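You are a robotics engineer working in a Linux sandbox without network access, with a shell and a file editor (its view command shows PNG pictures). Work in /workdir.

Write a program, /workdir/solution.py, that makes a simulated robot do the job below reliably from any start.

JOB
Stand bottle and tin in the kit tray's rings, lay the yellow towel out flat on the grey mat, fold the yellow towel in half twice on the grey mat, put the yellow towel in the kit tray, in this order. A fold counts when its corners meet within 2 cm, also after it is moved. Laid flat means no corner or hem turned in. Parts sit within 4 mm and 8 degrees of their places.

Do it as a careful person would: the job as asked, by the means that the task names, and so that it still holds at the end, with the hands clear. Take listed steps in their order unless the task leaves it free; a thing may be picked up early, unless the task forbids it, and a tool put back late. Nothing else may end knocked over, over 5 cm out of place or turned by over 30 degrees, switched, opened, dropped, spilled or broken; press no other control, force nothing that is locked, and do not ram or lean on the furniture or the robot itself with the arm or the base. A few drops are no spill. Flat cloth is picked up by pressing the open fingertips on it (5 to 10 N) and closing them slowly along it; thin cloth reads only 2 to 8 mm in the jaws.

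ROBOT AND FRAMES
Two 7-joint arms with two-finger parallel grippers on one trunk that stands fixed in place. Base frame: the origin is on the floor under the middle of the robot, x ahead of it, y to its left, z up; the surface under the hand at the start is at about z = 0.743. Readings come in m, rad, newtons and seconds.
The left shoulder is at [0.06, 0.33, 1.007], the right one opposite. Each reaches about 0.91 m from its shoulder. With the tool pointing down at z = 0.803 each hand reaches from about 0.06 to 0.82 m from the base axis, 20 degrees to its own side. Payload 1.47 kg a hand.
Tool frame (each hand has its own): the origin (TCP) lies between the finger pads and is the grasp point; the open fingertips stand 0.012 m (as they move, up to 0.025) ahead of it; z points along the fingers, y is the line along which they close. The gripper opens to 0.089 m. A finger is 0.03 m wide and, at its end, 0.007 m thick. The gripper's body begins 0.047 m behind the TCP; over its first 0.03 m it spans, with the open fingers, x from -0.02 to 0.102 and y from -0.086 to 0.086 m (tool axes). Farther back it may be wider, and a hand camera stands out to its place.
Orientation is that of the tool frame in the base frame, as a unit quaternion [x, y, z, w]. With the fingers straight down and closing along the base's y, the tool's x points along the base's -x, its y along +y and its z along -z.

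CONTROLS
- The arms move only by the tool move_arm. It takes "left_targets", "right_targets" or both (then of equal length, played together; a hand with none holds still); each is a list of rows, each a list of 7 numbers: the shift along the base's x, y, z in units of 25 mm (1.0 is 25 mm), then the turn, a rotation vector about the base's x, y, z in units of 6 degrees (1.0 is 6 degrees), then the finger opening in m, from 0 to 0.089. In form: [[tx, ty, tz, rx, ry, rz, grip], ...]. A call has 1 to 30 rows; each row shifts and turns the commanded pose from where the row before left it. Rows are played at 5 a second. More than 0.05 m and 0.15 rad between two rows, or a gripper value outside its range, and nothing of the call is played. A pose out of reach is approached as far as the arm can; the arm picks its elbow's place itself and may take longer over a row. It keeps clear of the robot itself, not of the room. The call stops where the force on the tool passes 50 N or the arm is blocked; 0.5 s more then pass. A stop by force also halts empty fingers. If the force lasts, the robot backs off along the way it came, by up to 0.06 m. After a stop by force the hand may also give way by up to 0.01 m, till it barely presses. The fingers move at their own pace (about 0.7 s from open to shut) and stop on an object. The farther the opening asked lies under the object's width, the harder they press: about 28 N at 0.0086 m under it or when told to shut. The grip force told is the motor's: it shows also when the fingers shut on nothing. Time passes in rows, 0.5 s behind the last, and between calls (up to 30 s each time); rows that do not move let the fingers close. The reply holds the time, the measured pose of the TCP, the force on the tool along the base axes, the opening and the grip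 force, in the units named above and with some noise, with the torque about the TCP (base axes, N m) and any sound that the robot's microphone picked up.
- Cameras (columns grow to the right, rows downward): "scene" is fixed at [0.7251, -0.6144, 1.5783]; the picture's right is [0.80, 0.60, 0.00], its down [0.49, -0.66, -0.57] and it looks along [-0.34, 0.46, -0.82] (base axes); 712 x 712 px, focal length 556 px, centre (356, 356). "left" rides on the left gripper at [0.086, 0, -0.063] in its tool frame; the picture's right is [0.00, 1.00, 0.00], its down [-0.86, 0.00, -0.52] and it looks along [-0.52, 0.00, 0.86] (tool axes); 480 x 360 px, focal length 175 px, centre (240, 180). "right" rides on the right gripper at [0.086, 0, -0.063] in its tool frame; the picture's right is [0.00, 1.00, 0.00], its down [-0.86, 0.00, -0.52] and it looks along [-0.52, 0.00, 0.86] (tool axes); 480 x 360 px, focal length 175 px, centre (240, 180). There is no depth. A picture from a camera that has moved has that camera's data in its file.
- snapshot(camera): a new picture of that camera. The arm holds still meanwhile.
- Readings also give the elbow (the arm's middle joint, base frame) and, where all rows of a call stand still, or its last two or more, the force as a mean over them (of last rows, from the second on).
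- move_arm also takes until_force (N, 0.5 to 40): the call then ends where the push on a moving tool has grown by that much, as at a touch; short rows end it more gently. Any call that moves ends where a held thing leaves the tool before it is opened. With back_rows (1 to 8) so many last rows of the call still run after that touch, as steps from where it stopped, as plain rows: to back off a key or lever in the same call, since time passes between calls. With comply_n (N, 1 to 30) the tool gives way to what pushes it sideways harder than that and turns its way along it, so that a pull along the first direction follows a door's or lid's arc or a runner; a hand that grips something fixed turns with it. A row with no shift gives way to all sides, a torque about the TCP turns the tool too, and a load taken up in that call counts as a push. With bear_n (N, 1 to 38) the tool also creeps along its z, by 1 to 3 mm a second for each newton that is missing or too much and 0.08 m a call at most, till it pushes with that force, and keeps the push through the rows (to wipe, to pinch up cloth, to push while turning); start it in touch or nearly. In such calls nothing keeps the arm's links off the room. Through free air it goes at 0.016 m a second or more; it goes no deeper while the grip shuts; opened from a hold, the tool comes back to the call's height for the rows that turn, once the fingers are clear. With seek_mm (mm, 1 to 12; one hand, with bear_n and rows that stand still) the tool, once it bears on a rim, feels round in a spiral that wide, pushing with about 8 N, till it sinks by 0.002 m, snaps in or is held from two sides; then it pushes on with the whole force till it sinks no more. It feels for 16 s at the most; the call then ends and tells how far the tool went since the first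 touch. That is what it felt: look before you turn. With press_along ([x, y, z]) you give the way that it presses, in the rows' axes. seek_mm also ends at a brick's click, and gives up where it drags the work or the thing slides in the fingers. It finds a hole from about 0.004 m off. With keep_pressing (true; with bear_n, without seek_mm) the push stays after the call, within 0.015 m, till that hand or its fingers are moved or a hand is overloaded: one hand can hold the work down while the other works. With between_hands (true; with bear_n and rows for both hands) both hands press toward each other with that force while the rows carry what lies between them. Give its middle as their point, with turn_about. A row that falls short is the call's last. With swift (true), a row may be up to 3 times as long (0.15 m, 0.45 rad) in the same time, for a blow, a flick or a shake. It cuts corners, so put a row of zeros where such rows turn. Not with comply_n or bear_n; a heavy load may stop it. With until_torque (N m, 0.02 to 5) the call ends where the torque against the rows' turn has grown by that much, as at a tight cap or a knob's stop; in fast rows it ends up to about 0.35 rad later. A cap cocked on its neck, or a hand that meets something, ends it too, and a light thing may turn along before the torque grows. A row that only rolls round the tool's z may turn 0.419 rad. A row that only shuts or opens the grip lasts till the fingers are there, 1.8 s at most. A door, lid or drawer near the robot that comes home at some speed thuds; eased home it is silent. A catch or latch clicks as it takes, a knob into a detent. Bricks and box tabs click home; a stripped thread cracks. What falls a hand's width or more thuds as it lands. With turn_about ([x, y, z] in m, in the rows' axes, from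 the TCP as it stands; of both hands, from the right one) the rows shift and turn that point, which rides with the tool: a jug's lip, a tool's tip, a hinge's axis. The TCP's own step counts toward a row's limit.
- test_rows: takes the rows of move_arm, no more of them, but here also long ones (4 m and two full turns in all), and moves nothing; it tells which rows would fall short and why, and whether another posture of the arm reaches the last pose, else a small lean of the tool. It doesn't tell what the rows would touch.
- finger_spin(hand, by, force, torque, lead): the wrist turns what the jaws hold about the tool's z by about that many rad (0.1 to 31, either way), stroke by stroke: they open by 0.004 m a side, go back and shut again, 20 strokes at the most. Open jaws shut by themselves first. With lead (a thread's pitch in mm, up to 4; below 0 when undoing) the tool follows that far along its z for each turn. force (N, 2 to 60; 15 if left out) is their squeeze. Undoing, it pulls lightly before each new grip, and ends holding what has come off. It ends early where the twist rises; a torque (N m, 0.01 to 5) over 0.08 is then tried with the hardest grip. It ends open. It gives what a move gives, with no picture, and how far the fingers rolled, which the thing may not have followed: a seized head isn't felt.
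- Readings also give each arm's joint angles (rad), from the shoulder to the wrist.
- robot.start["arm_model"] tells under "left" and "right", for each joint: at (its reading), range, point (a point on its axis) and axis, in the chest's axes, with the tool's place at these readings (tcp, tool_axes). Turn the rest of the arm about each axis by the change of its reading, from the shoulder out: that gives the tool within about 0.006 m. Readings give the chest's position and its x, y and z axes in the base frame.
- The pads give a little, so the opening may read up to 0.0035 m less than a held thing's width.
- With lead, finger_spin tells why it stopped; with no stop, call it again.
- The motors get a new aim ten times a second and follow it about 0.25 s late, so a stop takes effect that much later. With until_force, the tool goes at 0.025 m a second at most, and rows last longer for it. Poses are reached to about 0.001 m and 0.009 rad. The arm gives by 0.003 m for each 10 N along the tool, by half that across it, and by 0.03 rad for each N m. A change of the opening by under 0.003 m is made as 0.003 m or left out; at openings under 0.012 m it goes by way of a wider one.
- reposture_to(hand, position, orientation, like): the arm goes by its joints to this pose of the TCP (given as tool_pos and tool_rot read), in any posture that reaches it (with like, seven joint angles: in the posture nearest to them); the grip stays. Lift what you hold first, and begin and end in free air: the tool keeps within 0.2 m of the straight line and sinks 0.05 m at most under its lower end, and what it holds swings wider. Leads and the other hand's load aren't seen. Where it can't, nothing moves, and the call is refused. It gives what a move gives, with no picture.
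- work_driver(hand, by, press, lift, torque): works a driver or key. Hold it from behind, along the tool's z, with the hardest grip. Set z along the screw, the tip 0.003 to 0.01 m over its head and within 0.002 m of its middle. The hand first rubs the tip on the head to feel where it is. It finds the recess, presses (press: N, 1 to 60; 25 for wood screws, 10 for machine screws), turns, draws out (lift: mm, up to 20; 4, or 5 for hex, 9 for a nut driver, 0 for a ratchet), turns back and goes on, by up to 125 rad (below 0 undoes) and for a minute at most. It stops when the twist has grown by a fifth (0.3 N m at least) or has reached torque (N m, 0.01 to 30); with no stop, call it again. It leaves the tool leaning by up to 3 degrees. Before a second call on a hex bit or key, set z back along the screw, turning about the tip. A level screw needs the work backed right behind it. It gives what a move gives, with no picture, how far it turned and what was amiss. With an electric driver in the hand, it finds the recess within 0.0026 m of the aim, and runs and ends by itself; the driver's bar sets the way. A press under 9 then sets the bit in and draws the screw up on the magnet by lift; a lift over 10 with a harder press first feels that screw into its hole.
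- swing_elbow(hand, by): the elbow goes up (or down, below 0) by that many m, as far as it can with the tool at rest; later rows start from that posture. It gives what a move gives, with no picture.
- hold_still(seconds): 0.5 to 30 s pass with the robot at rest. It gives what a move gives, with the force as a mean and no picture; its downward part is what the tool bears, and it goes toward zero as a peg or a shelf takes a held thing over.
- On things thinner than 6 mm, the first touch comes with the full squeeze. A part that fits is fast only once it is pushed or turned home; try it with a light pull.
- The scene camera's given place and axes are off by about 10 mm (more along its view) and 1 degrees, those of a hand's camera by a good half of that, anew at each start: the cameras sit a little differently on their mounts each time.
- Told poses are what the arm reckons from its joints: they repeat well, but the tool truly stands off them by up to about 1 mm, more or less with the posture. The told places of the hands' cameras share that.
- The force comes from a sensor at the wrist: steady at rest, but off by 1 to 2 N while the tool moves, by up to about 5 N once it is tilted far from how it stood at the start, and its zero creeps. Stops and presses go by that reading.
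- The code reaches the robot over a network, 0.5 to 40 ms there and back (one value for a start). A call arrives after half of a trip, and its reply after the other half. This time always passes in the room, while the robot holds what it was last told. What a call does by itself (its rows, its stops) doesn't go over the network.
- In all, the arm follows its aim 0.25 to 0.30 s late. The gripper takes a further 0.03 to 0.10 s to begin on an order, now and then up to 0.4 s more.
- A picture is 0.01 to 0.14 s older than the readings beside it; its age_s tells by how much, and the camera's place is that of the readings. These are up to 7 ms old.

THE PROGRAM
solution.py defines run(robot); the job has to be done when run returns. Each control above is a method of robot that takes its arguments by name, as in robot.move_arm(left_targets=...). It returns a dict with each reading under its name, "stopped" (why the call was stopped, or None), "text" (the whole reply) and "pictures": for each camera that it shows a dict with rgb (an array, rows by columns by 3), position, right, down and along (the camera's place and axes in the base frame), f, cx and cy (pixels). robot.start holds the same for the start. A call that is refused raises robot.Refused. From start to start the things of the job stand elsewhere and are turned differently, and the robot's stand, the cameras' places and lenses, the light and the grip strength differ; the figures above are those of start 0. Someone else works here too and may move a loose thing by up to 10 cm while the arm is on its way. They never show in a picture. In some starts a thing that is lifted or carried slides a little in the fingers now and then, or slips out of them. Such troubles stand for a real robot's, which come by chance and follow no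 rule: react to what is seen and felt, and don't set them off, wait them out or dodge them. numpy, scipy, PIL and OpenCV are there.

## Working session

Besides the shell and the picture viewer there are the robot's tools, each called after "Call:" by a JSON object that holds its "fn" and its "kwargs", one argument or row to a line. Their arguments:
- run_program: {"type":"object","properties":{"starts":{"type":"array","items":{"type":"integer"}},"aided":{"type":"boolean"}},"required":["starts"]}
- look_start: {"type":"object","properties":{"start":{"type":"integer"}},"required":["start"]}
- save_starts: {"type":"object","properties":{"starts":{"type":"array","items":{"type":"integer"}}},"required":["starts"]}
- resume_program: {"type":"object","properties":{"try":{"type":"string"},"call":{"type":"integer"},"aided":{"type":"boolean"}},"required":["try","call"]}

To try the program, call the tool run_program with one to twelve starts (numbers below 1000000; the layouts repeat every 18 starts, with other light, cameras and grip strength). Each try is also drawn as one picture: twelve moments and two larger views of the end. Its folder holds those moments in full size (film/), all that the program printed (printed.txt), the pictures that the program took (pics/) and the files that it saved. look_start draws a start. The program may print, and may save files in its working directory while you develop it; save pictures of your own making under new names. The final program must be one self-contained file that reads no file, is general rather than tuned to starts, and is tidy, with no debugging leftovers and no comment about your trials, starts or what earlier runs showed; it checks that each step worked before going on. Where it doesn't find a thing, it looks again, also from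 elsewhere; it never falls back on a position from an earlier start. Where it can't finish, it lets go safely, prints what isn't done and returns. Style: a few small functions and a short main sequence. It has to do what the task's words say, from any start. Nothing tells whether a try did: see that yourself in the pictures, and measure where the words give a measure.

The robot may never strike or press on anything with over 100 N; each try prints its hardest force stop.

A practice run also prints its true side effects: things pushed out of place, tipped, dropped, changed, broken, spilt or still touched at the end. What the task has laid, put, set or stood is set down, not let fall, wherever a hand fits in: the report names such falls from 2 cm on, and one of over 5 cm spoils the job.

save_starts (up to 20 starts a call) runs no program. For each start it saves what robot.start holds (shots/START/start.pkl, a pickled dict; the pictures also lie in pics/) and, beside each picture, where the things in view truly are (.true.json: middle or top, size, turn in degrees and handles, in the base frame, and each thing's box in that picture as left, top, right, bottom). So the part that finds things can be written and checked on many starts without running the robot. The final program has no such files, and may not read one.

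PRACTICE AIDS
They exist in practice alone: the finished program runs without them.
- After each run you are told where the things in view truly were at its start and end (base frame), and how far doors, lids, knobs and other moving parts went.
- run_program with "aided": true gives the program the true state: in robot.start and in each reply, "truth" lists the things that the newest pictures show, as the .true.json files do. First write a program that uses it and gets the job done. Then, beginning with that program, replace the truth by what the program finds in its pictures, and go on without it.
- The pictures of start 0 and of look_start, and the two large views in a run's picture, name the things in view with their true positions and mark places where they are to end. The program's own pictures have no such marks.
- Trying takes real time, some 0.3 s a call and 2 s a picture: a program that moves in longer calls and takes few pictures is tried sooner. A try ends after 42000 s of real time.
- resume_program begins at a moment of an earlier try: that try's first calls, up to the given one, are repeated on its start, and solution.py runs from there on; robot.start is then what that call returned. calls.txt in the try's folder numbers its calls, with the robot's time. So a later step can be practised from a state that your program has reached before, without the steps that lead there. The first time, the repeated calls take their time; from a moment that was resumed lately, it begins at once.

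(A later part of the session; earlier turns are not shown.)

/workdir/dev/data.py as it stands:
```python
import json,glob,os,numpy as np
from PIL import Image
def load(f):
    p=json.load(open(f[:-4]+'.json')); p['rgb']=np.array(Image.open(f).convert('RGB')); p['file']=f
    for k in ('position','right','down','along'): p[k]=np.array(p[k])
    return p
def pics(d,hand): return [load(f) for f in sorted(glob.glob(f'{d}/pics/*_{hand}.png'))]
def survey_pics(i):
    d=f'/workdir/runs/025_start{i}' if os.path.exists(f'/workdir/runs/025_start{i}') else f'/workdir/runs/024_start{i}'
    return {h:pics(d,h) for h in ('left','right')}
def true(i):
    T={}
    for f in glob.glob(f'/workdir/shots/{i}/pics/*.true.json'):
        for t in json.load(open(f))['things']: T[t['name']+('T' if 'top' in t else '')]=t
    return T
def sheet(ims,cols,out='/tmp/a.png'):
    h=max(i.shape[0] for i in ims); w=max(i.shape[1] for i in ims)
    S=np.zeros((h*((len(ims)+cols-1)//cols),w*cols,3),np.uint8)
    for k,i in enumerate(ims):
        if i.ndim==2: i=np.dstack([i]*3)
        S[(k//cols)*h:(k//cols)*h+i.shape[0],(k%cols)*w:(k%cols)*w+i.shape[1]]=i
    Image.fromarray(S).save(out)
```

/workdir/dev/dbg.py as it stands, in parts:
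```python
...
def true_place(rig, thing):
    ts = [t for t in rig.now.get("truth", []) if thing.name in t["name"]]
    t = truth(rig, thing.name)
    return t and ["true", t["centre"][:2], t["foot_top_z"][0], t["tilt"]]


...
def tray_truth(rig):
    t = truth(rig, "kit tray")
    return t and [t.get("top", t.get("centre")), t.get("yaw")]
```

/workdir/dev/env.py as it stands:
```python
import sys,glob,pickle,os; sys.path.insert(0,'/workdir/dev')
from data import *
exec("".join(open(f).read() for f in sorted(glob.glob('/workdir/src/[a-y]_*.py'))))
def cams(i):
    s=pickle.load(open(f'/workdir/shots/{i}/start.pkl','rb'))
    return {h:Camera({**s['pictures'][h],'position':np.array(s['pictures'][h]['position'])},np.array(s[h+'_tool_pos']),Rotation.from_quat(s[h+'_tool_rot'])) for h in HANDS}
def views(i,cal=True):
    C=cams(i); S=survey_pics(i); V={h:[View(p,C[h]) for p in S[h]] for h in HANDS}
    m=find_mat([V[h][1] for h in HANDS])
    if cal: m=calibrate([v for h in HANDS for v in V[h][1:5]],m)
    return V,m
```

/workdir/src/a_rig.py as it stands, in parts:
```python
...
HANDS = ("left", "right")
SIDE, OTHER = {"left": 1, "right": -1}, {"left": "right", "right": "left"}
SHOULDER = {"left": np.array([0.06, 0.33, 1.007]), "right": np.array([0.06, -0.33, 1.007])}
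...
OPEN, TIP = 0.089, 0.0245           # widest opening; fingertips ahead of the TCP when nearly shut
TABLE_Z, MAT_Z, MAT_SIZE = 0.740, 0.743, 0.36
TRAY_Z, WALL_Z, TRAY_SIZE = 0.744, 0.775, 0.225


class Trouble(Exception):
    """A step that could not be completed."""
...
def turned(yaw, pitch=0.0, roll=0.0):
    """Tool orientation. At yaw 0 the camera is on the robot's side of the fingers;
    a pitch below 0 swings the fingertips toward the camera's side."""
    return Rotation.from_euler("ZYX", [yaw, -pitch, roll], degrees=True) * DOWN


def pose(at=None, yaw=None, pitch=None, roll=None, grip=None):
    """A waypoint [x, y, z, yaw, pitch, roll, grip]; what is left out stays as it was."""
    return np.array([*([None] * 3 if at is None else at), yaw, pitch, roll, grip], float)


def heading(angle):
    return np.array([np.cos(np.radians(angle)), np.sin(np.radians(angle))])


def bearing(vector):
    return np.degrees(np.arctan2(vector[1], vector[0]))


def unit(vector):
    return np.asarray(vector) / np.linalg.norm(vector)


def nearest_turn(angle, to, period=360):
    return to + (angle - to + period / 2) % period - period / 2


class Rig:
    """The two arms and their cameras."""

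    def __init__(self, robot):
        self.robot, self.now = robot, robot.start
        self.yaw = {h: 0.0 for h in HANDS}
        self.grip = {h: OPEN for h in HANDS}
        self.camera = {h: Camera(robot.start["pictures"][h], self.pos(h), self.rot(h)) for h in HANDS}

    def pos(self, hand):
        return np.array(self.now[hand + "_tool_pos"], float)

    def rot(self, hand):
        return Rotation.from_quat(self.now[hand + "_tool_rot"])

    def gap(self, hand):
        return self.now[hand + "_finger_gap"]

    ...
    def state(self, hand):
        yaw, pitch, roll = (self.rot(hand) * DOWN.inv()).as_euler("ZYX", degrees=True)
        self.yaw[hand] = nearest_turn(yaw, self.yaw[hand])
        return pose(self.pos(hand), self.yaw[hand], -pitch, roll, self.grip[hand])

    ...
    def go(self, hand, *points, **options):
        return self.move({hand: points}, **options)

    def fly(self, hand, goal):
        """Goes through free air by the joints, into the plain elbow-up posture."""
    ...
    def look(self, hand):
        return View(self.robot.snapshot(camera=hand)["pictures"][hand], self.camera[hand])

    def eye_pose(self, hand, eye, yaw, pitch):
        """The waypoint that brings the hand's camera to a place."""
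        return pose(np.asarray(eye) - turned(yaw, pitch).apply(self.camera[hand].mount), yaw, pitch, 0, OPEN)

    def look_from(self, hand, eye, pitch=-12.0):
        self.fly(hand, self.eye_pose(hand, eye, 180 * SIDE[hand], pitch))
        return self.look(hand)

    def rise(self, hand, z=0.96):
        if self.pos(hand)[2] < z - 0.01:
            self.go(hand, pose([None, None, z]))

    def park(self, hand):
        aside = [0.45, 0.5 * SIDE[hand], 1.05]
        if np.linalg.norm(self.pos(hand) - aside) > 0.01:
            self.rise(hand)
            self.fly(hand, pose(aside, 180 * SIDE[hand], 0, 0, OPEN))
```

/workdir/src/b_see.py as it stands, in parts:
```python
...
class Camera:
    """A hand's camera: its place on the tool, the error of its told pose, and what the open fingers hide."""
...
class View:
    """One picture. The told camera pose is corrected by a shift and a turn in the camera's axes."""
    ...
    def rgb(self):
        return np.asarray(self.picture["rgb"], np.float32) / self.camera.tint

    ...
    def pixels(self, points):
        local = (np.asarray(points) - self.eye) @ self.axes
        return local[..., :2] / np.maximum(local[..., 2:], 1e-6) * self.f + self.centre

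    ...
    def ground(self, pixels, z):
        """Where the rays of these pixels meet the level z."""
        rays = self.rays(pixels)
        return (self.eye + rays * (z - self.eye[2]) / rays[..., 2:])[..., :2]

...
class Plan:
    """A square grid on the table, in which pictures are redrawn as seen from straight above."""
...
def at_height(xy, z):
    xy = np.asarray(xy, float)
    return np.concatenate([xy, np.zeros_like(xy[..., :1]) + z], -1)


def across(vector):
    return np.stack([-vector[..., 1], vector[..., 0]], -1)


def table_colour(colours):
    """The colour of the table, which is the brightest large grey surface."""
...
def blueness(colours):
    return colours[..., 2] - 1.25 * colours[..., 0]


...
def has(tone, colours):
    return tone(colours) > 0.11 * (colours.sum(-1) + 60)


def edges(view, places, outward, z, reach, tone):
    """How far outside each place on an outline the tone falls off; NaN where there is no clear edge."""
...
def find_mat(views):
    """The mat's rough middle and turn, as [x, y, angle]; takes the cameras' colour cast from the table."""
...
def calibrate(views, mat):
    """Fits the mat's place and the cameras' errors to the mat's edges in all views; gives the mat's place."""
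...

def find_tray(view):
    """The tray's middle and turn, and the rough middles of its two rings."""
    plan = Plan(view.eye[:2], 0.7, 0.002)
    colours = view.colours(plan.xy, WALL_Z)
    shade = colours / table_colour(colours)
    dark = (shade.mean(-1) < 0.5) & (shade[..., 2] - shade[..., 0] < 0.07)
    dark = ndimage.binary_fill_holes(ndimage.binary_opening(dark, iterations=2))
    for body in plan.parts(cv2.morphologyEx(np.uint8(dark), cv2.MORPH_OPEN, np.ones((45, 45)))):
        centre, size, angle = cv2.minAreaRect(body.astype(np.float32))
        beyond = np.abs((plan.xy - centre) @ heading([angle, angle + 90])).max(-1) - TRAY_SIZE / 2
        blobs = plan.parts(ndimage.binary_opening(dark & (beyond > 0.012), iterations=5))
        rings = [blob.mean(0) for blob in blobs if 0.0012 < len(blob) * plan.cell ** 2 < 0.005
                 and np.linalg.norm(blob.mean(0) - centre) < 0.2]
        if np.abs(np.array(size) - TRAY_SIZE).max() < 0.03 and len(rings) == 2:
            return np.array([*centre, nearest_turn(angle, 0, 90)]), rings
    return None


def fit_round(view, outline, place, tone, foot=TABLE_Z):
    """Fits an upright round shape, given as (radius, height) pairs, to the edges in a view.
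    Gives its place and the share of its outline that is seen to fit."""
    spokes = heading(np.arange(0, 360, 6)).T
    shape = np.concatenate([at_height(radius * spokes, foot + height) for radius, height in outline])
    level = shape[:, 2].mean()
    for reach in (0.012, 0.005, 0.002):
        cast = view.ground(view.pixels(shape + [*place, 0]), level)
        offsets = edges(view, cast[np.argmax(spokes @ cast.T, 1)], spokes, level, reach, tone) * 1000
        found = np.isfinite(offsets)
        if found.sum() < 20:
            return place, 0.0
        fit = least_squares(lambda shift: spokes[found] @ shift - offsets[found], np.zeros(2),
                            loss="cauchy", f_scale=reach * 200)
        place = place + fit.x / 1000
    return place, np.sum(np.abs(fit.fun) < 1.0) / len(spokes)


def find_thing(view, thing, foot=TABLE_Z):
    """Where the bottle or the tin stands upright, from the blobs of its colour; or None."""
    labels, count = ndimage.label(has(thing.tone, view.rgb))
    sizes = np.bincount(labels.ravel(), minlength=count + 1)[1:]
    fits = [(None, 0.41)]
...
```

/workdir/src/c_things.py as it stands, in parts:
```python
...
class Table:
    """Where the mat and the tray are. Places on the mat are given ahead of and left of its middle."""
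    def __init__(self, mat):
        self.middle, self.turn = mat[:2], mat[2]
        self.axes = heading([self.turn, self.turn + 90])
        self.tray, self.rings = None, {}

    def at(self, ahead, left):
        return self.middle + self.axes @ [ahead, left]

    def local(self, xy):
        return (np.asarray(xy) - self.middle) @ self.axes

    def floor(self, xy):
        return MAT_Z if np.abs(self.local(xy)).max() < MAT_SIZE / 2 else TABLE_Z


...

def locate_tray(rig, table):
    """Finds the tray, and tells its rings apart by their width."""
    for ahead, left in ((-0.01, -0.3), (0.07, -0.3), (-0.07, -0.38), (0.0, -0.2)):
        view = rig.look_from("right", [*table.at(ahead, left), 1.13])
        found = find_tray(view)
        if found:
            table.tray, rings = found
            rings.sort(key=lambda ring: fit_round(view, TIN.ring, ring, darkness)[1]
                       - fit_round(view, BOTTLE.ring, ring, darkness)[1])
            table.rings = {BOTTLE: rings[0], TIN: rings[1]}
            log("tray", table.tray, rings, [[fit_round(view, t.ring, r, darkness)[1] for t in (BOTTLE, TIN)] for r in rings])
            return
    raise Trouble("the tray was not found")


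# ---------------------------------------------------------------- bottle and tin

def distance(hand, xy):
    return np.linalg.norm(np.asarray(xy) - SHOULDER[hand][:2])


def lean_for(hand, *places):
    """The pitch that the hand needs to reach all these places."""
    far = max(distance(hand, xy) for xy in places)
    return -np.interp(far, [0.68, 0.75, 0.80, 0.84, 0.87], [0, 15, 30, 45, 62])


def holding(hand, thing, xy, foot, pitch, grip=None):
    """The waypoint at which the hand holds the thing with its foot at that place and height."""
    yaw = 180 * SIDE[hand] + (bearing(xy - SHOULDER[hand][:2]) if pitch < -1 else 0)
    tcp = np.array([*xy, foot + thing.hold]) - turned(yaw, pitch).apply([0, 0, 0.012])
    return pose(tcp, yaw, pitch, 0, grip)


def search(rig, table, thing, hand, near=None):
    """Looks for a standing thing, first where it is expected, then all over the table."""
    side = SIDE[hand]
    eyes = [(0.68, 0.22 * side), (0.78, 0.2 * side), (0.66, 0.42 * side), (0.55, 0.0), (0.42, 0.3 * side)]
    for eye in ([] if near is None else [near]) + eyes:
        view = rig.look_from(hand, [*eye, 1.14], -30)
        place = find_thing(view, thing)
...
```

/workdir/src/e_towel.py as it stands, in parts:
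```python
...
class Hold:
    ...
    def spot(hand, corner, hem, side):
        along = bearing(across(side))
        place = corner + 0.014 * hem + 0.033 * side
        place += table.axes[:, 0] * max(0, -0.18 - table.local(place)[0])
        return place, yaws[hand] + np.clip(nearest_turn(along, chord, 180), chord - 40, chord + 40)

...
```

View /tmp/a.png

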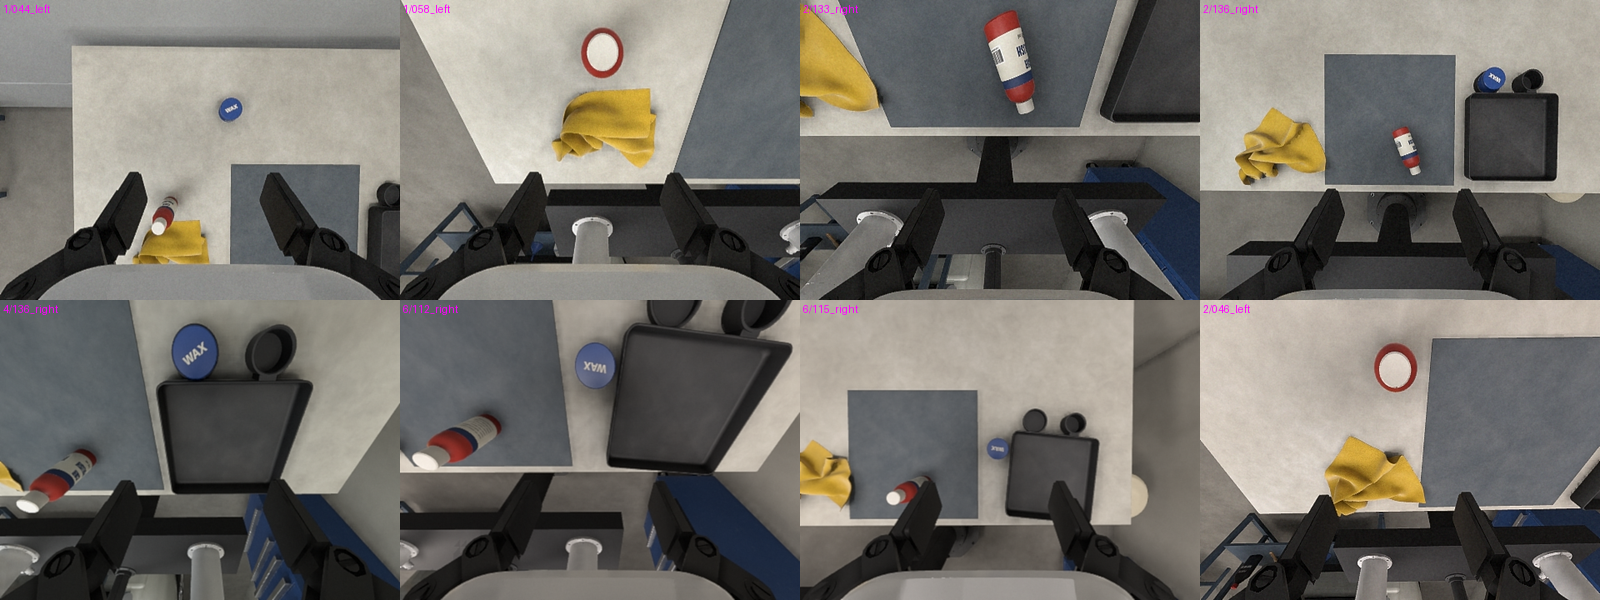

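```bash
cd /workdir && cp -r src dev/src_0628 && python3 - <<'EOF'
s=open('src/b_see.py').read()
i=s.index("def find_tray(view):")
s=s[:i]+'''def find_tray(view):
    """The tray's middle and turn, as [x, y, angle]; or None."""
    plan = Plan(view.eye[:2], 0.7, 0.002)
    colours = view.colours(plan.xy, WALL_Z)
    shade = colours / table_colour(colours)
    dark = (shade.mean(-1) < 0.5) & (shade[..., 2] - shade[..., 0] < 0.07)
    dark = ndimage.binary_fill_holes(ndimage.binary_opening(dark, iterations=2))
    for body in plan.parts(cv2.morphologyEx(np.uint8(dark), cv2.MORPH_OPEN, np.ones((45, 45)))):
        centre, size, angle = cv2.minAreaRect(body.astype(np.float32))
        if np.abs(np.array(size) - TRAY_SIZE).max() < 0.02:
            return np.array([*centre, nearest_turn(angle, 0, 90)])
    return None


def find_ring(view, thing, place):
    """Fits a thing's ring to the dark edges near a place. Gives its middle, or None."""
    spokes = heading(np.arange(0, 360, 6)).T
    shape = np.concatenate([at_height(thing.ring_radius * spokes, z) for z in (TABLE_Z, thing.rim)])
    level = shape[:, 2].mean()
    for reach in (0.012, 0.005, 0.002):
        cast = view.ground(view.pixels(shape + [*place, 0]), level)
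        offsets = edges(view, cast[np.argmax(spokes @ cast.T, 1)], spokes, level, reach, darkness) * 1000
        found = np.isfinite(offsets)
        if found.sum() < 20:
            return None
        fit = least_squares(lambda shift: spokes[found] @ shift - offsets[found], np.zeros(2),
                            loss="cauchy", f_scale=reach * 200)
        place = place + fit.x / 1000
    log("ring", place, np.mean(np.abs(fit.fun) < 1.0) * found.mean())
    return place if np.sum(np.abs(fit.fun) < 1.0) > 0.4 * len(spokes) else None


def patches(view, table, thing, level):
    """The middles of the patches of a thing's colour on the table, the largest first, if they lie at that level."""
    plan = Plan(view.eye[:2], 0.8, 0.001)
    mask = has(thing.tone, view.colours(plan.xy, level)) & (table.local(plan.xy)[..., 0] > -0.22)
    parts = [part for part in plan.parts(ndimage.binary_closing(mask, iterations=2)) if len(part) > thing.patch]
    boxes = [cv2.minAreaRect(np.float32(part)) for part in parts]
    return [np.array(centre) for centre, size, _ in boxes if max(size) < 2.2 * thing.width]


def find_thing(view, table, thing):
    """Where a thing is, or None; exact if it stands straight under the camera."""
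    return next(iter(patches(view, table, thing, MAT_Z + thing.top)), None)


def find_lying(view, table):
    """From above, a lying bottle shows both its red ends. Gives the place to hold it and the way to its cap, or None."""
    level = MAT_Z + BOTTLE.width * 0.6
    ends = patches(view, table, BOTTLE, level)[:2]
    if len(ends) < 2 or not 0.05 < np.linalg.norm(ends[0] - ends[1]) < 0.11:
        return None
    label = blueness(view.colours(np.linspace(*ends, 20)[None], level + 0.015))[0]
    foot, shoulder = ends if np.nanmean(label[10:]) > np.nanmean(label[:10]) else ends[::-1]
    return shoulder - 0.018 * unit(shoulder - foot), unit(shoulder - foot)


# Heights above its foot: hold, top (its widest rim as seen from above). patch: the least area of its colour, in mm2.
Thing = namedtuple("Thing", "name width hold top tone patch ring ring_radius rim")
BOTTLE = Thing("bottle", 0.044, 0.074, 0.092, redness, 150, (0.1455, -0.045), 0.026, 0.779)
TIN = Thing("tin", 0.055, 0.030, 0.039, blueness, 1300, (0.1455, 0.055), 0.0325, 0.756)
'''
open('src/b_see.py','w').write(s)

s=open('src/c_things.py').read()
s=s.replace("self.tray, self.rings = None, {}","self.tray, self.obstacles = None, None")
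s=s.replace('''    def floor(self, xy):
        return MAT_Z if np.abs(self.local(xy)).max() < MAT_SIZE / 2 else TABLE_Z
''','''    def in_tray(self, ahead, left):
        return self.tray[:2] + heading([self.tray[2], self.tray[2] + 90]) @ [ahead, left]
''')
i=s.index("def locate_tray")
s=s[:i]+'''def locate_tray(rig, table):
    rig.park("left")
    for ahead, left in ((-0.03, -0.3), (0.07, -0.3), (-0.07, -0.38), (0.0, -0.2)):
        table.tray = find_tray(rig.look_from("right", [*table.at(ahead, left), 1.13]))
        if table.tray is not None:
            log("tray", table.tray, tray_truth(rig))
            return
    raise Trouble("the tray was not found")


# ---------------------------------------------------------------- bottle and tin

def distance(hand, xy):
    return np.linalg.norm(np.asarray(xy) - SHOULDER[hand][:2])


def hand_for(xy):
    return "right" if distance("right", xy) < max(0.70, distance("left", xy) - 0.05) else "left"


def outward(hand, xy):
    """The yaw at which the hand's camera points away from its shoulder."""
    return 180 * SIDE[hand] + bearing(xy - SHOULDER[hand][:2])


def grasp_for(hand, *places):
    """The yaw and pitch with which the hand reaches all these places."""
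    far = max(places, key=lambda xy: distance(hand, xy))
    pitch = -np.interp(distance(hand, far), [0.68, 0.75, 0.80, 0.84, 0.87], [0, 15, 30, 45, 62])
    return (outward(hand, far), pitch) if pitch < -4 else (180 * SIDE[hand], 0)


def holding(xy, z, grasp, grip=None):
    """The waypoint at which the front of the pads is at that place and height."""
    return pose(np.array([*xy, z]) - turned(*grasp).apply([0, 0, 0.012]), *grasp, 0, grip)


def obstacles_in(view, table, thing):
    """Places taken up by the towel and by the other of the two things."""
    plan = Plan([0.6, 0.15], 0.9, 0.01)
    places = [plan.xy[has(yellowness, view.colours(plan.xy, 0.75))], [[9.0, 9.0]]]
    other = TIN if thing is BOTTLE else BOTTLE
    place = find_thing(view, table, other)
    if place is not None:
        margin = other.width / 2 + (0.06 if other is BOTTLE else 0)
        places += [place + margin * heading(np.arange(0, 360, 20)).T, [place]]
    return np.concatenate(places)


def locate(rig, table, thing, near):
    """Looks for a thing, first where it is expected and then all over the table, and last from straight above.
    Gives the hand for it, its place, and the way to its cap if it is the bottle and lies."""
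    around = ((0.2, 0.3), (0.25, 0.1), (0.05, 0.45), (0, 0), (0.1, -0.3), (-0.05, 0.2), (-0.05, -0.4), (0.2, -0.5))
    for eye in [near] + [table.at(*place) for place in around]:
        hand = hand_for(eye)
        rig.park(OTHER[hand])
        view = rig.look_from(hand, [*eye, 1.14], -30)
        place, table.obstacles = find_thing(view, table, thing), obstacles_in(view, table, thing)
        for _ in range(4):
            if place is None:
                break
            hand = hand_for(place)
            yaw, pitch = grasp_for(hand, place)
            rig.park(OTHER[hand])
            rig.fly(hand, rig.eye_pose(hand, [*place, 1.0], yaw, min(pitch, -12)))
            view = rig.look(hand)
            last, place = place, find_thing(view, table, thing)
            if place is not None and np.linalg.norm(place - last) < 0.012:
                lying = find_lying(view, table) if thing is BOTTLE else None
                log("located", thing.name, hand, place, lying, true_place(rig, thing))
                return hand, *(lying or (place, None))
    raise Trouble(f"the {thing.name} was not found")


def holds(rig, hand, thing):
    return abs(rig.gap(hand) - thing.width) < 0.0045 and rig.now[hand + "_finger_force"] > 8


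def pick(rig, hand, thing, place, z, grasp):
    """Comes down on a thing, feeling for what may be in the way, and grips it; True if it is held."""
    rig.fly(hand, holding(place, z + 0.09, grasp, OPEN))
    if rig.go(hand, holding(place, z, grasp), until_force=5):
        rig.go(hand, pose(grip=thing.width + 0.008), pose(grip=thing.width - 0.013), pose())
        log("  gripped", rig.gap(hand), true_place(rig, thing))
        if holds(rig, hand, thing):
            return True
    rig.go(hand, pose(grip=OPEN), pose())
    rig.rise(hand)
    return False


def carry(rig, hand, thing, places, z, grasp):
    """Takes the held thing through these places at one height; True if it is still held."""
    rig.go(hand, pose([None, None, holding(places[0], z, grasp)[2]]), *[holding(xy, z, grasp) for xy in places], step=0.025)
    log("  carried", holds(rig, hand, thing), true_place(rig, thing))
    return holds(rig, hand, thing)


def lower(rig, hand, xy, z, grasp):
    """Lowers the held thing till it bears; True if it came down to that height."""
    target = holding(xy, z, grasp)
    rig.go(hand, target - [0, 0, 0.007, 0, 0, 0, 0], until_force=4, step=0.005)
    log("  lowered", rig.pos(hand) - target[:3])
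    return rig.pos(hand)[2] - target[2] < 0.007


def let_go(rig, hand, thing):
    rig.go(hand, pose(grip=thing.width + 0.012), pose(), pose(rig.pos(hand) + [0, 0, 0.07]), step=0.02)
    rig.go(hand, pose([None, None, 0.96], grip=OPEN))


def detour(hand, start, goal, obstacles):
    """A place to pass on the way that keeps clear of the obstacles, and the clearance then left."""
    grid = Plan((start + goal) / 2, 0.6, 0.03).xy.reshape(-1, 2)
    vias = np.array([xy for xy in grid if distance(hand, xy) <= max(distance(hand, start), distance(hand, goal))])
    shares = np.linspace(0.1, 1, 10)[:, None]
    ways = np.concatenate([end + shares * (vias[:, None] - end) for end in (start, goal)], 1)
    room = KDTree(obstacles).query(ways)[0].min(1)
    length = np.linalg.norm(vias - start, axis=1) + np.linalg.norm(vias - goal, axis=1)
    best = np.argmin(length + 20 * np.maximum(0.06 - room, 0))
    return vias[best], room[best]


def move_to(rig, table, hand, thing, place, spot):
    """Moves a standing thing to a spot. Where a finger finds no room beside it, the hand turns across."""
    yaw, pitch = grasp_for(hand, place, spot)
    via, room = detour(hand, place, spot, table.obstacles)
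    foot = MAT_Z + 0.025 if hand == "left" and room > 0.035 else CLEAR_Z
    for grasp in ((yaw, pitch), (yaw + 90, 0))[:2 if hand == "right" and pitch == 0 else 1]:
        if pick(rig, hand, thing, place, MAT_Z + thing.hold, grasp):
            if carry(rig, hand, thing, [via, spot], foot + thing.hold, grasp):
                lower(rig, hand, spot, MAT_Z + thing.hold, grasp)
            return let_go(rig, hand, thing)


def stand_up(rig, hand, place, cap, spot):
    """Takes the lying bottle with the camera over its cap and tips it upright at a spot.
    If the hand cannot lean enough for that, it only lays the bottle there."""
    yaw, low = bearing(cap) + 180, MAT_Z + BOTTLE.width / 2
    leans = [p for p in (25, 0, -20, -40) if reaches(hand, [*place, low], turned(yaw, p))]
    pitch = leans[0] if leans else 25
    if pick(rig, hand, BOTTLE, place, low, (yaw, pitch)):
        yaw = outward(hand, spot)
        if carry(rig, hand, BOTTLE, [place], CLEAR_Z + 0.022, (rig.state(hand)[3], pitch)):
            tip = 90 if pitch == 25 and distance(hand, spot) > 0.45 else 0
            rig.go(hand, holding(spot, CLEAR_Z + 0.022, (yaw, pitch)),
                   *[holding(spot, MAT_Z + 0.095, (yaw, pitch - turn)) for turn in (tip / 2, tip) if tip], step=0.02, turn=5)
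            if holds(rig, hand, BOTTLE):
                lower(rig, hand, spot, MAT_Z + BOTTLE.hold if tip else low, (yaw, pitch - tip))
        let_go(rig, hand, BOTTLE)


def fetch(rig, table, thing, near, spot):
    """Sees to it that a thing stands at its spot on the mat; gives its exact place."""
    for _ in range(8):
        hand, place, cap = locate(rig, table, thing, near)
        if cap is not None:
            if distance("left", place) < 0.72:
                rig.park(OTHER["left"])
                hand = "left"
            stand_up(rig, hand, place, cap, table.at(-0.02, -0.06))
        elif np.linalg.norm(place - spot) > 0.035:
            move_to(rig, table, hand, thing, place, spot)
        else:
            return place
        near = rig.pos(hand)[:2]
    raise Trouble(f"the {thing.name} could not be brought to the mat")


def in_jaws(view, thing, rig):
    """Where the held thing's colour shows between the right hand's fingers."""
    rows, columns = np.indices(view.rgb.shape[:2])
    column, row = view.pixels(rig.pos("right"))
    return has(thing.tone, view.rgb) & (abs(columns - column) < 50) & (abs(rows - row + 15) < 75)


def insert(rig, table, thing, place):
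    """Carries a thing from its place to its ring and lowers it in. If it slides in the fingers, or the ring is not
    there, or it does not go in, it is taken back. Gives the ring's place if it went in."""
    grasp, high, ring = (-180, 0), CLEAR_Z + thing.hold, table.in_tray(*thing.ring)
    if not pick(rig, "right", thing, place, MAT_Z + thing.hold, grasp):
        return None
    gripped, entered = in_jaws(rig.look("right"), thing, rig), False
    if carry(rig, "right", thing, [ring - turned(*grasp).apply(rig.camera["right"].mount)[:2]], high, grasp):
        view = rig.look("right")
        ring, now = find_ring(view, thing, ring), in_jaws(view, thing, rig)
        slid = sum(np.sum(a & ~ndimage.binary_dilation(b, iterations=2)) for a, b in ((gripped, now), (now, gripped)))
        log("  slid", slid, gripped.sum())
        if ring is not None and slid < 60 and carry(rig, "right", thing, [ring], high, grasp):
            entered = lower(rig, "right", ring, TRAY_Z + thing.hold, grasp)
    if not entered and holds(rig, "right", thing) and carry(rig, "right", thing, [place], high, grasp):
        lower(rig, "right", place, MAT_Z + thing.hold, grasp)
    let_go(rig, "right", thing)
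    return ring if entered else None


def stand_in_rings(rig, table):
    """The tall bottle is moved out of the way first and put in last, so that it is never in the hand's way."""
    spots = {BOTTLE: table.at(-0.08, -0.03), TIN: table.at(0.09, 0.03)}
    start = np.array([0.68, 0.22])
    places = {BOTTLE: fetch(rig, table, BOTTLE, start, spots[BOTTLE]), TIN: start}
    for thing in (TIN, BOTTLE):
        for _ in range(7):
            locate_tray(rig, table)
            ring = insert(rig, table, thing, fetch(rig, table, thing, places[thing], spots[thing]))
            places[thing] = rig.pos("right")[:2]
            if ring is not None:
                _, place, cap = locate(rig, table, thing, ring)
                if cap is None and np.linalg.norm(place - ring) < 0.006:
                    break
        else:
            raise Trouble(f"the {thing.name} is not in its ring")
'''
open('src/c_things.py','w').write(s)
s=open('src/a_rig.py').read()
s=s.replace("TRAY_Z, WALL_Z, TRAY_SIZE = 0.744, 0.775, 0.225\n","TRAY_Z, WALL_Z, TRAY_SIZE = 0.744, 0.775, 0.225\nCLEAR_Z = 0.790                     # a height at which things pass over the tray and its rings\n")
s=s.replace('''class Rig:''','''def reaches(hand, point, rot):
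    """Whether the wrist is within the arm's reach when the fingertips are at that point."""
    return np.linalg.norm(point - rot.apply([0, 0, 0.275]) - SHOULDER[hand]) < 0.705


class Rig:''')
open('src/a_rig.py','w').write(s)
EOF
cat > /tmp/t.py <<'EOF'
exec(open('/workdir/dev/env.py').read())
log=lambda *a:None
import re
for r in (0,1,2,3,4,6,7,9):
    d=f'/workdir/runs/057_start{r}'
    s=pickle.load(open(f'/workdir/shots/{r}/start.pkl','rb'))
    S={h:pics(d,h) for h in HANDS}
    C={h:Camera(S[h][0],np.array(s[h+'_tool_pos']),Rotation.from_quat(s[h+'_tool_rot'])) for h in HANDS}
    V={h:[View(p,C[h]) for p in S[h]] for h in HANDS}
    T=Table(calibrate(V['left'][1:6]+V['right'][1:6],find_mat([V[h][1] for h in HANDS])))
    tr=true(r); print('--',r,[ (k,v['centre'][:2]) for k,v in tr.items() if 'bottle' in k or 'tin' in k])
    for h in HANDS:
        for v in V[h][6:22]:
            if abs(v.picture['position'][2]-1.0)<0.01 or (h=='left' and abs(v.picture['position'][2]-1.14)<0.01 and v is V[h][6]):
                f=[find_thing(v,T,t) for t in (BOTTLE,TIN)]
                print('  ',v.picture['file'][-13:-4],v.eye.round(3),[None if x is None else x.round(4).tolist() for x in f], find_lying(v,T) if f[0] is not None and np.linalg.norm(f[0]-v.eye[:2])<0.05 else '')
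EOF
python3 /tmp/t.py 2>&1 | cut -c1-170 | head -70
```

```text
-- 0 [('polish bottle', [0.681, 0.111]), ('wax tin', [0.585, 0.234])]
   /043_left [0.675 0.22  1.138] [[0.6789, 0.1228], None] 
   /047_left [0.675 0.111 1.   ] [[0.6811, 0.1125], None] None
   /065_left [0.591 0.055 1.   ] [[0.5938, 0.0555], [0.5852, 0.2226]] None
   /085_left [0.58  0.235 1.   ] [[0.3156, -0.1133], [0.5854, 0.2359]] 
   109_right [ 0.48  -0.069  0.99 ] [[0.3132, -0.1159], [0.2004, -0.4153]] 
   127_right [ 0.488 -0.361  0.989] [[0.3134, -0.1333], [0.4934, -0.357]] 
   131_right [ 0.309 -0.129  0.991] [[0.3076, -0.1252], None] None
   149_right [ 0.488 -0.46   0.99 ] [[0.493, -0.4563], [0.4927, -0.3581]] None
-- 1 [('polish bottle', [0.513, 0.303]), ('wax tin', [0.767, 0.144])]
   /044_left [0.671 0.225 1.143] [[0.5241, 0.2949], [0.7649, 0.1454]] 
   /058_left [0.507 0.304 1.007] [[0.5127, 0.3027], None] None
   /065_left [0.506 0.306 1.007] [[0.5124, 0.3028], None] None
   /072_left [0.508 0.306 1.006] [[0.5122, 0.3028], None] None
   /079_left [0.507 0.307 1.007] [[0.5124, 0.303], None] None
   /090_left [0.506 0.306 1.006] [[0.5126, 0.3031], None] None
   /097_left [0.507 0.307 1.006] [[0.5125, 0.3032], None] None
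-- 2 [('polish bottle', [0.691, 0.237]), ('wax tin', [0.814, 0.286])]
   /043_left [0.686 0.216 1.141] [[0.6899, 0.2354], [0.8084, 0.2849]] None
   /046_left [0.697 0.234 0.997] [[0.691, 0.2356], [0.3715, -0.1294]] None
   /067_left [0.82  0.281 1.   ] [None, [0.815, 0.2851]] 
   /086_left [0.8   0.227 0.998] [None, [0.7946, 0.2311]] 
   110_right [0.642 0.035 1.003] [[0.5453, -0.0085], [0.6344, 0.0368]] 
   129_right [ 0.65  -0.256  1.004] [[0.5474, -0.0913], [0.6424, -0.2558]] 
   133_right [ 0.471 -0.024  1.003] [[0.4417, -0.0468], None] (array([ 0.44725787, -0.04919607]), array([-0.93301954, -0.35982572]))
-- 3 [('polish bottle', [0.846, -0.016]), ('wax tin', [0.715, 0.279])]
   /043_left [0.676 0.216 1.139] [[0.8366, -0.0032], [0.7129, 0.2796]] 
   /046_left [ 0.841 -0.016  0.998] [[0.8446, -0.0155], None] None
   /048_left [ 0.829 -0.013  1.005] [[0.841, -0.0142], None] None
   /066_left [0.71  0.276 1.   ] [None, [0.714, 0.2804]] 
   089_right [ 0.686 -0.102  0.998] [[0.5214, -0.1585], [0.6859, -0.1135]] 
   108_right [ 0.697 -0.396  0.998] [[0.524, -0.1814], [0.6934, -0.4052]] 
   112_right [ 0.518 -0.165  0.996] [[0.5157, -0.1744], None] None
   157_right [ 0.696 -0.495  0.997] [[0.6929, -0.502], [0.6919, -0.4007]] None
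-- 4 [('polish bottle', [0.745, 0.206]), ('wax tin', [0.652, 0.274])]
   /043_left [0.68  0.221 1.135] [[0.7372, 0.208], [0.6516, 0.2729]] 
   /047_left [0.742 0.208 0.995] [[0.7451, 0.2051], [0.3792, -0.1427]] None
   /067_left [0.649 0.273 0.995] [[0.5317, 0.0531], [0.652, 0.2731]] 
   091_right [ 0.628 -0.011  0.998] [[0.4702, -0.0633], [0.6352, -0.0133]] 
   104_right [ 0.63  -0.01   0.997] [[0.4695, -0.0634], [0.6581, 0.0696]] 
   110_right [0.652 0.072 0.997] [[0.4702, -0.0663], [0.3796, -0.2167]] 
   129_right [ 0.64  -0.302  0.998] [[0.4699, -0.0814], [0.6413, -0.3054]] 
   136_right [ 0.634 -0.311  0.997] [[0.4697, -0.0812], [0.642, -0.3063]] 
-- 6 [('polish bottle', [0.773, 0.082]), ('wax tin', [0.69, 0.185])]
   /043_left [0.68  0.219 1.146] [[0.7645, 0.0908], [0.6881, 0.1873]] 
   /046_left [0.771 0.08  1.006] [[0.7698, 0.0829], [0.4285, -0.203]] None
   /066_left [0.689 0.184 1.005] [[0.5745, -0.0437], [0.4077, -0.1048]] 
   090_right [ 0.689 -0.117  1.008] [[0.5231, -0.1707], [0.6861, -0.1137]] 
   104_right [ 0.699 -0.411  1.008] [[0.5182, -0.1844], None] 
   112_right [ 0.618 -0.387  1.008] [[0.5169, -0.1843], [0.4026, -0.6215]] 
   118_right [ 0.616 -0.384  1.008] [[0.5169, -0.1842], [0.4006, -0.6208]] 
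   122_right [ 0.515 -0.14   1.008] [[0.5157, -0.17], None] None
   128_right [ 0.616 -0.385  1.008] [[0.517, -0.1846], [0.4007, -0.6194]] 
-- 7 [('polish bottle', [0.748, 0.154]), ('wax tin', [0.687, 0.246])]
   /043_left [0.683 0.214 1.145] [[0.7404, 0.1599], [0.6861, 0.245]] 
   /047_left [0.749 0.146 1.002] [[0.7481, 0.1538], None] None
   /069_left [0.69  0.238 1.002] [None, [0.6879, 0.245]] 
   091_right [0.584 0.032 1.001] [[0.421, -0.0221], [0.5835, 0.0323]] 
   104_right [ 0.595 -0.261  1.001] [[0.42, -0.0355], [0.5762, -0.0167]] 
   112_right [0.575 0.002 1.001] [[0.4213, -0.0241], [0.5772, 0.0046]] 
   130_right [ 0.593 -0.261  1.001] [[0.4199, -0.0358], [0.5937, -0.2587]] 
   134_right [ 0.416 -0.029  1.002] [[0.4133, -0.0262], None] None
   152_right [ 0.594 -0.36   1.001] [[0.5942, -0.358], [0.5936, -0.2595]] None
-- 9 [('polish bottle', [0.6, 0.387]), ('wax tin', [0.655, 0.302])]
   /043_left [0.677 0.223 1.145] [None, [0.6555, 0.3009]] 
   /054_left [0.6   0.392 1.006] [[0.5997, 0.3876], [0.3186, 0.0532]] None
   /074_left [0.654 0.306 1.005] [[0.4278, 0.0304], [0.6556, 0.3023]] 
   /087_left [0.656 0.307 1.005] [[0.4277, 0.0308], None] 
   /094_left [0.747 0.299 1.005] [None, [0.7481, 0.2947]] 
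   115_right [0.586 0.086 1.004] [[0.4181, 0.0338], [0.5831, 0.0868]] 
```

```bash
cd /workdir && python3 - <<'EOF'
s=open('src/b_see.py').read()
a=s.index("    mask = has(thing.tone, view.colours(plan.xy, level)) &"); b=s.index("def find_thing")
s=s[:a]+'''    mask = ndimage.binary_closing(has(thing.tone, view.colours(plan.xy, level)), iterations=2)
    boxes = [cv2.minAreaRect(np.float32(part)) for part in plan.parts(mask) if len(part) > thing.patch]
    return [np.array(centre) for centre, size, _ in boxes if max(size) < 2.2 * thing.width
            and table.local(view.ground(view.pixels([*centre, level]), TABLE_Z))[0] > TABLE_EDGE]


'''+s[b:]
open('src/b_see.py','w').write(s)
s=open('src/a_rig.py').read()
s=s.replace("TABLE_Z, MAT_Z, MAT_SIZE = 0.740, 0.743, 0.36\n","TABLE_Z, MAT_Z, MAT_SIZE = 0.740, 0.743, 0.36\nTABLE_EDGE = -0.195                 # the table's near edge, from the mat's middle\n")
open('src/a_rig.py','w').write(s)
EOF
cat > /tmp/t.py <<'EOF'
exec(open('/workdir/dev/env.py').read())
log=lambda *a:None
for i in range(18):
    V,m=views(i); T=Table(m); tr=true(i); out=[]
    for th,key in ((BOTTLE,'polish bottle'),(TIN,'wax tin')):
        c=np.array(tr[key]['centre'][:2])
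        for v in V['left'][1:]+V['right'][1:]:
            plan=Plan(v.eye[:2],0.8,0.001)
            mask=ndimage.binary_closing(has(th.tone,v.colours(plan.xy,MAT_Z+th.top)),iterations=2)
            a=[len(p) for p in plan.parts(mask) if np.linalg.norm(p.mean(0)-c)<0.04]
            f=find_thing(v,T,th)
            if a or f is not None: out.append(f"{th.name[0]}{a[:1]}"+("-" if f is None else "" if np.linalg.norm(f-c)<0.04 else f"WRONG{f.round(2)}"))
    print(i,*out)
EOF
python3 /tmp/t.py 2>&1 | cut -c1-230
```

```text
0 b[1026] b[]WRONG[0.6  0.05] b[405] b[1099] b[1531] b[]WRONG[0.59 0.05] b[]WRONG[0.57 0.02] t[1586] t[2816] t[356]- t[424]- t[826]- t[1586] t[2863]
1 b[524] b[1423] b[1028] b[876] b[733] b[529] b[1075] t[2357] t[1254]- t[1490] t[1751] t[2280] t[532]- t[]WRONG[0.72 0.12]
2 b[996] b[1494] b[]WRONG[0.62 0.14] b[277] b[278] b[572] b[854] b[]WRONG[0.65 0.13] b[1446] b[]WRONG[0.64 0.14] t[2697] t[3440] t[2336] t[1841] t[3384]
3 b[1566] b[703] b[653] b[]WRONG[ 0.72 -0.06] b[807] b[1573] b[1459] b[1191] b[]WRONG[ 0.75 -0.07] t[1891] t[2314] t[2587] t[1482] t[1777] t[1803]WRONG[0.71 0.24]
4 b[1153] b[1684] b[]WRONG[0.65 0.22] b[]WRONG[0.65 0.2 ] b[541] b[975] b[]WRONG[0.69 0.1 ] b[1628] t[2031] t[2719] t[2605] t[2599] t[1877] t[1820] t[2496]
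5 b[827] b[1628] b[]WRONG[0.52 0.14] b[450] b[593] b[1520] b[1641] t[1836] t[1899] t[1633] t[1887]
6 b[1333] b[1532] b[]WRONG[ 0.69 -0.01] b[]WRONG[0.69 0.11] b[610] b[1013] b[1563] b[1500] b[]WRONG[ 0.71 -0.01] t[2315] t[3360] t[2637] t[2657] t[2216] t[1333] t[1876] t[3042]
7 b[1035] b[1072] b[460] b[]WRONG[0.63 0.1 ] b[470] b[859] b[1065] b[994] b[]WRONG[0.65 0.09] t[1859] t[2820] t[1000]- t[1705] t[2976]
8 b[1357] b[]WRONG[0.69 0.03] b[]WRONG[0.66 0.03] b[]WRONG[0.64 0.02] b[578] b[997] b[1547] b[]WRONG[0.68 0.03] b[]WRONG[0.66 0.  ] t[2491] t[3369] t[404]- t[1885] t[2729]
9 b[813] b[1715] b[]WRONG[0.54 0.26] b[1062] b[1005] b[117]- b[505] b[392] b[1701] t[1770] t[2751] t[]WRONG[0.62 0.26] t[2291] t[2252] t[1863] t[1707] t[2894]
10 b[1167] b[369] b[466] b[1692] b[]WRONG[0.75 0.08] b[355] t[1852] t[]WRONG[0.6  0.33] t[2429] t[2732] t[2787] t[1606]
11 b[1013] b[930] b[157]WRONG[0.67 0.08] b[]WRONG[0.59 0.04] b[447] b[1361] b[1501] b[677] b[]WRONG[0.61 0.03] t[1624] t[2915] t[2261] t[2282] t[1646] t[3085]
12 b[985] b[1652] b[1303] b[1270] b[]WRONG[0.62 0.16] b[551] b[1160] b[140]WRONG[0.68 0.08] b[1648] t[2115] t[2929] t[3291] t[2353] t[1209]- t[1822]
13 b[876] b[]WRONG[0.81 0.08] b[797] b[1142] b[1094] b[]WRONG[0.81 0.08] t[2300] t[3178] t[2577] t[2599] t[1229]- t[1950] t[2911]
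14 b[703] b[]WRONG[0.51 0.21] b[1260] b[1373] b[]WRONG[0.45 0.28] b[600] b[]WRONG[0.51 0.21] t[2135] t[3030] t[2796] t[1893] t[1167]- t[2566]
15 b[701] b[1632] b[]WRONG[0.51 0.02] b[1092] b[994] b[516] b[730] b[1489] b[1616] t[1650] t[2160] t[2295] t[2052] t[1702]
16 b[909] b[169]WRONG[0.64 0.12] b[445] b[851] b[]WRONG[0.69 0.09] b[]WRONG[0.64 0.12] t[1647] t[2891] t[805]- t[811]- t[1538] t[1624] t[2869]
17 b[1014] b[1601] b[526] b[1254] b[1561] b[1641] b[]WRONG[0.64 0.03] t[1595] t[2769] t[2271] t[2279] t[1339] t[296]- t[1712] t[2916]
```

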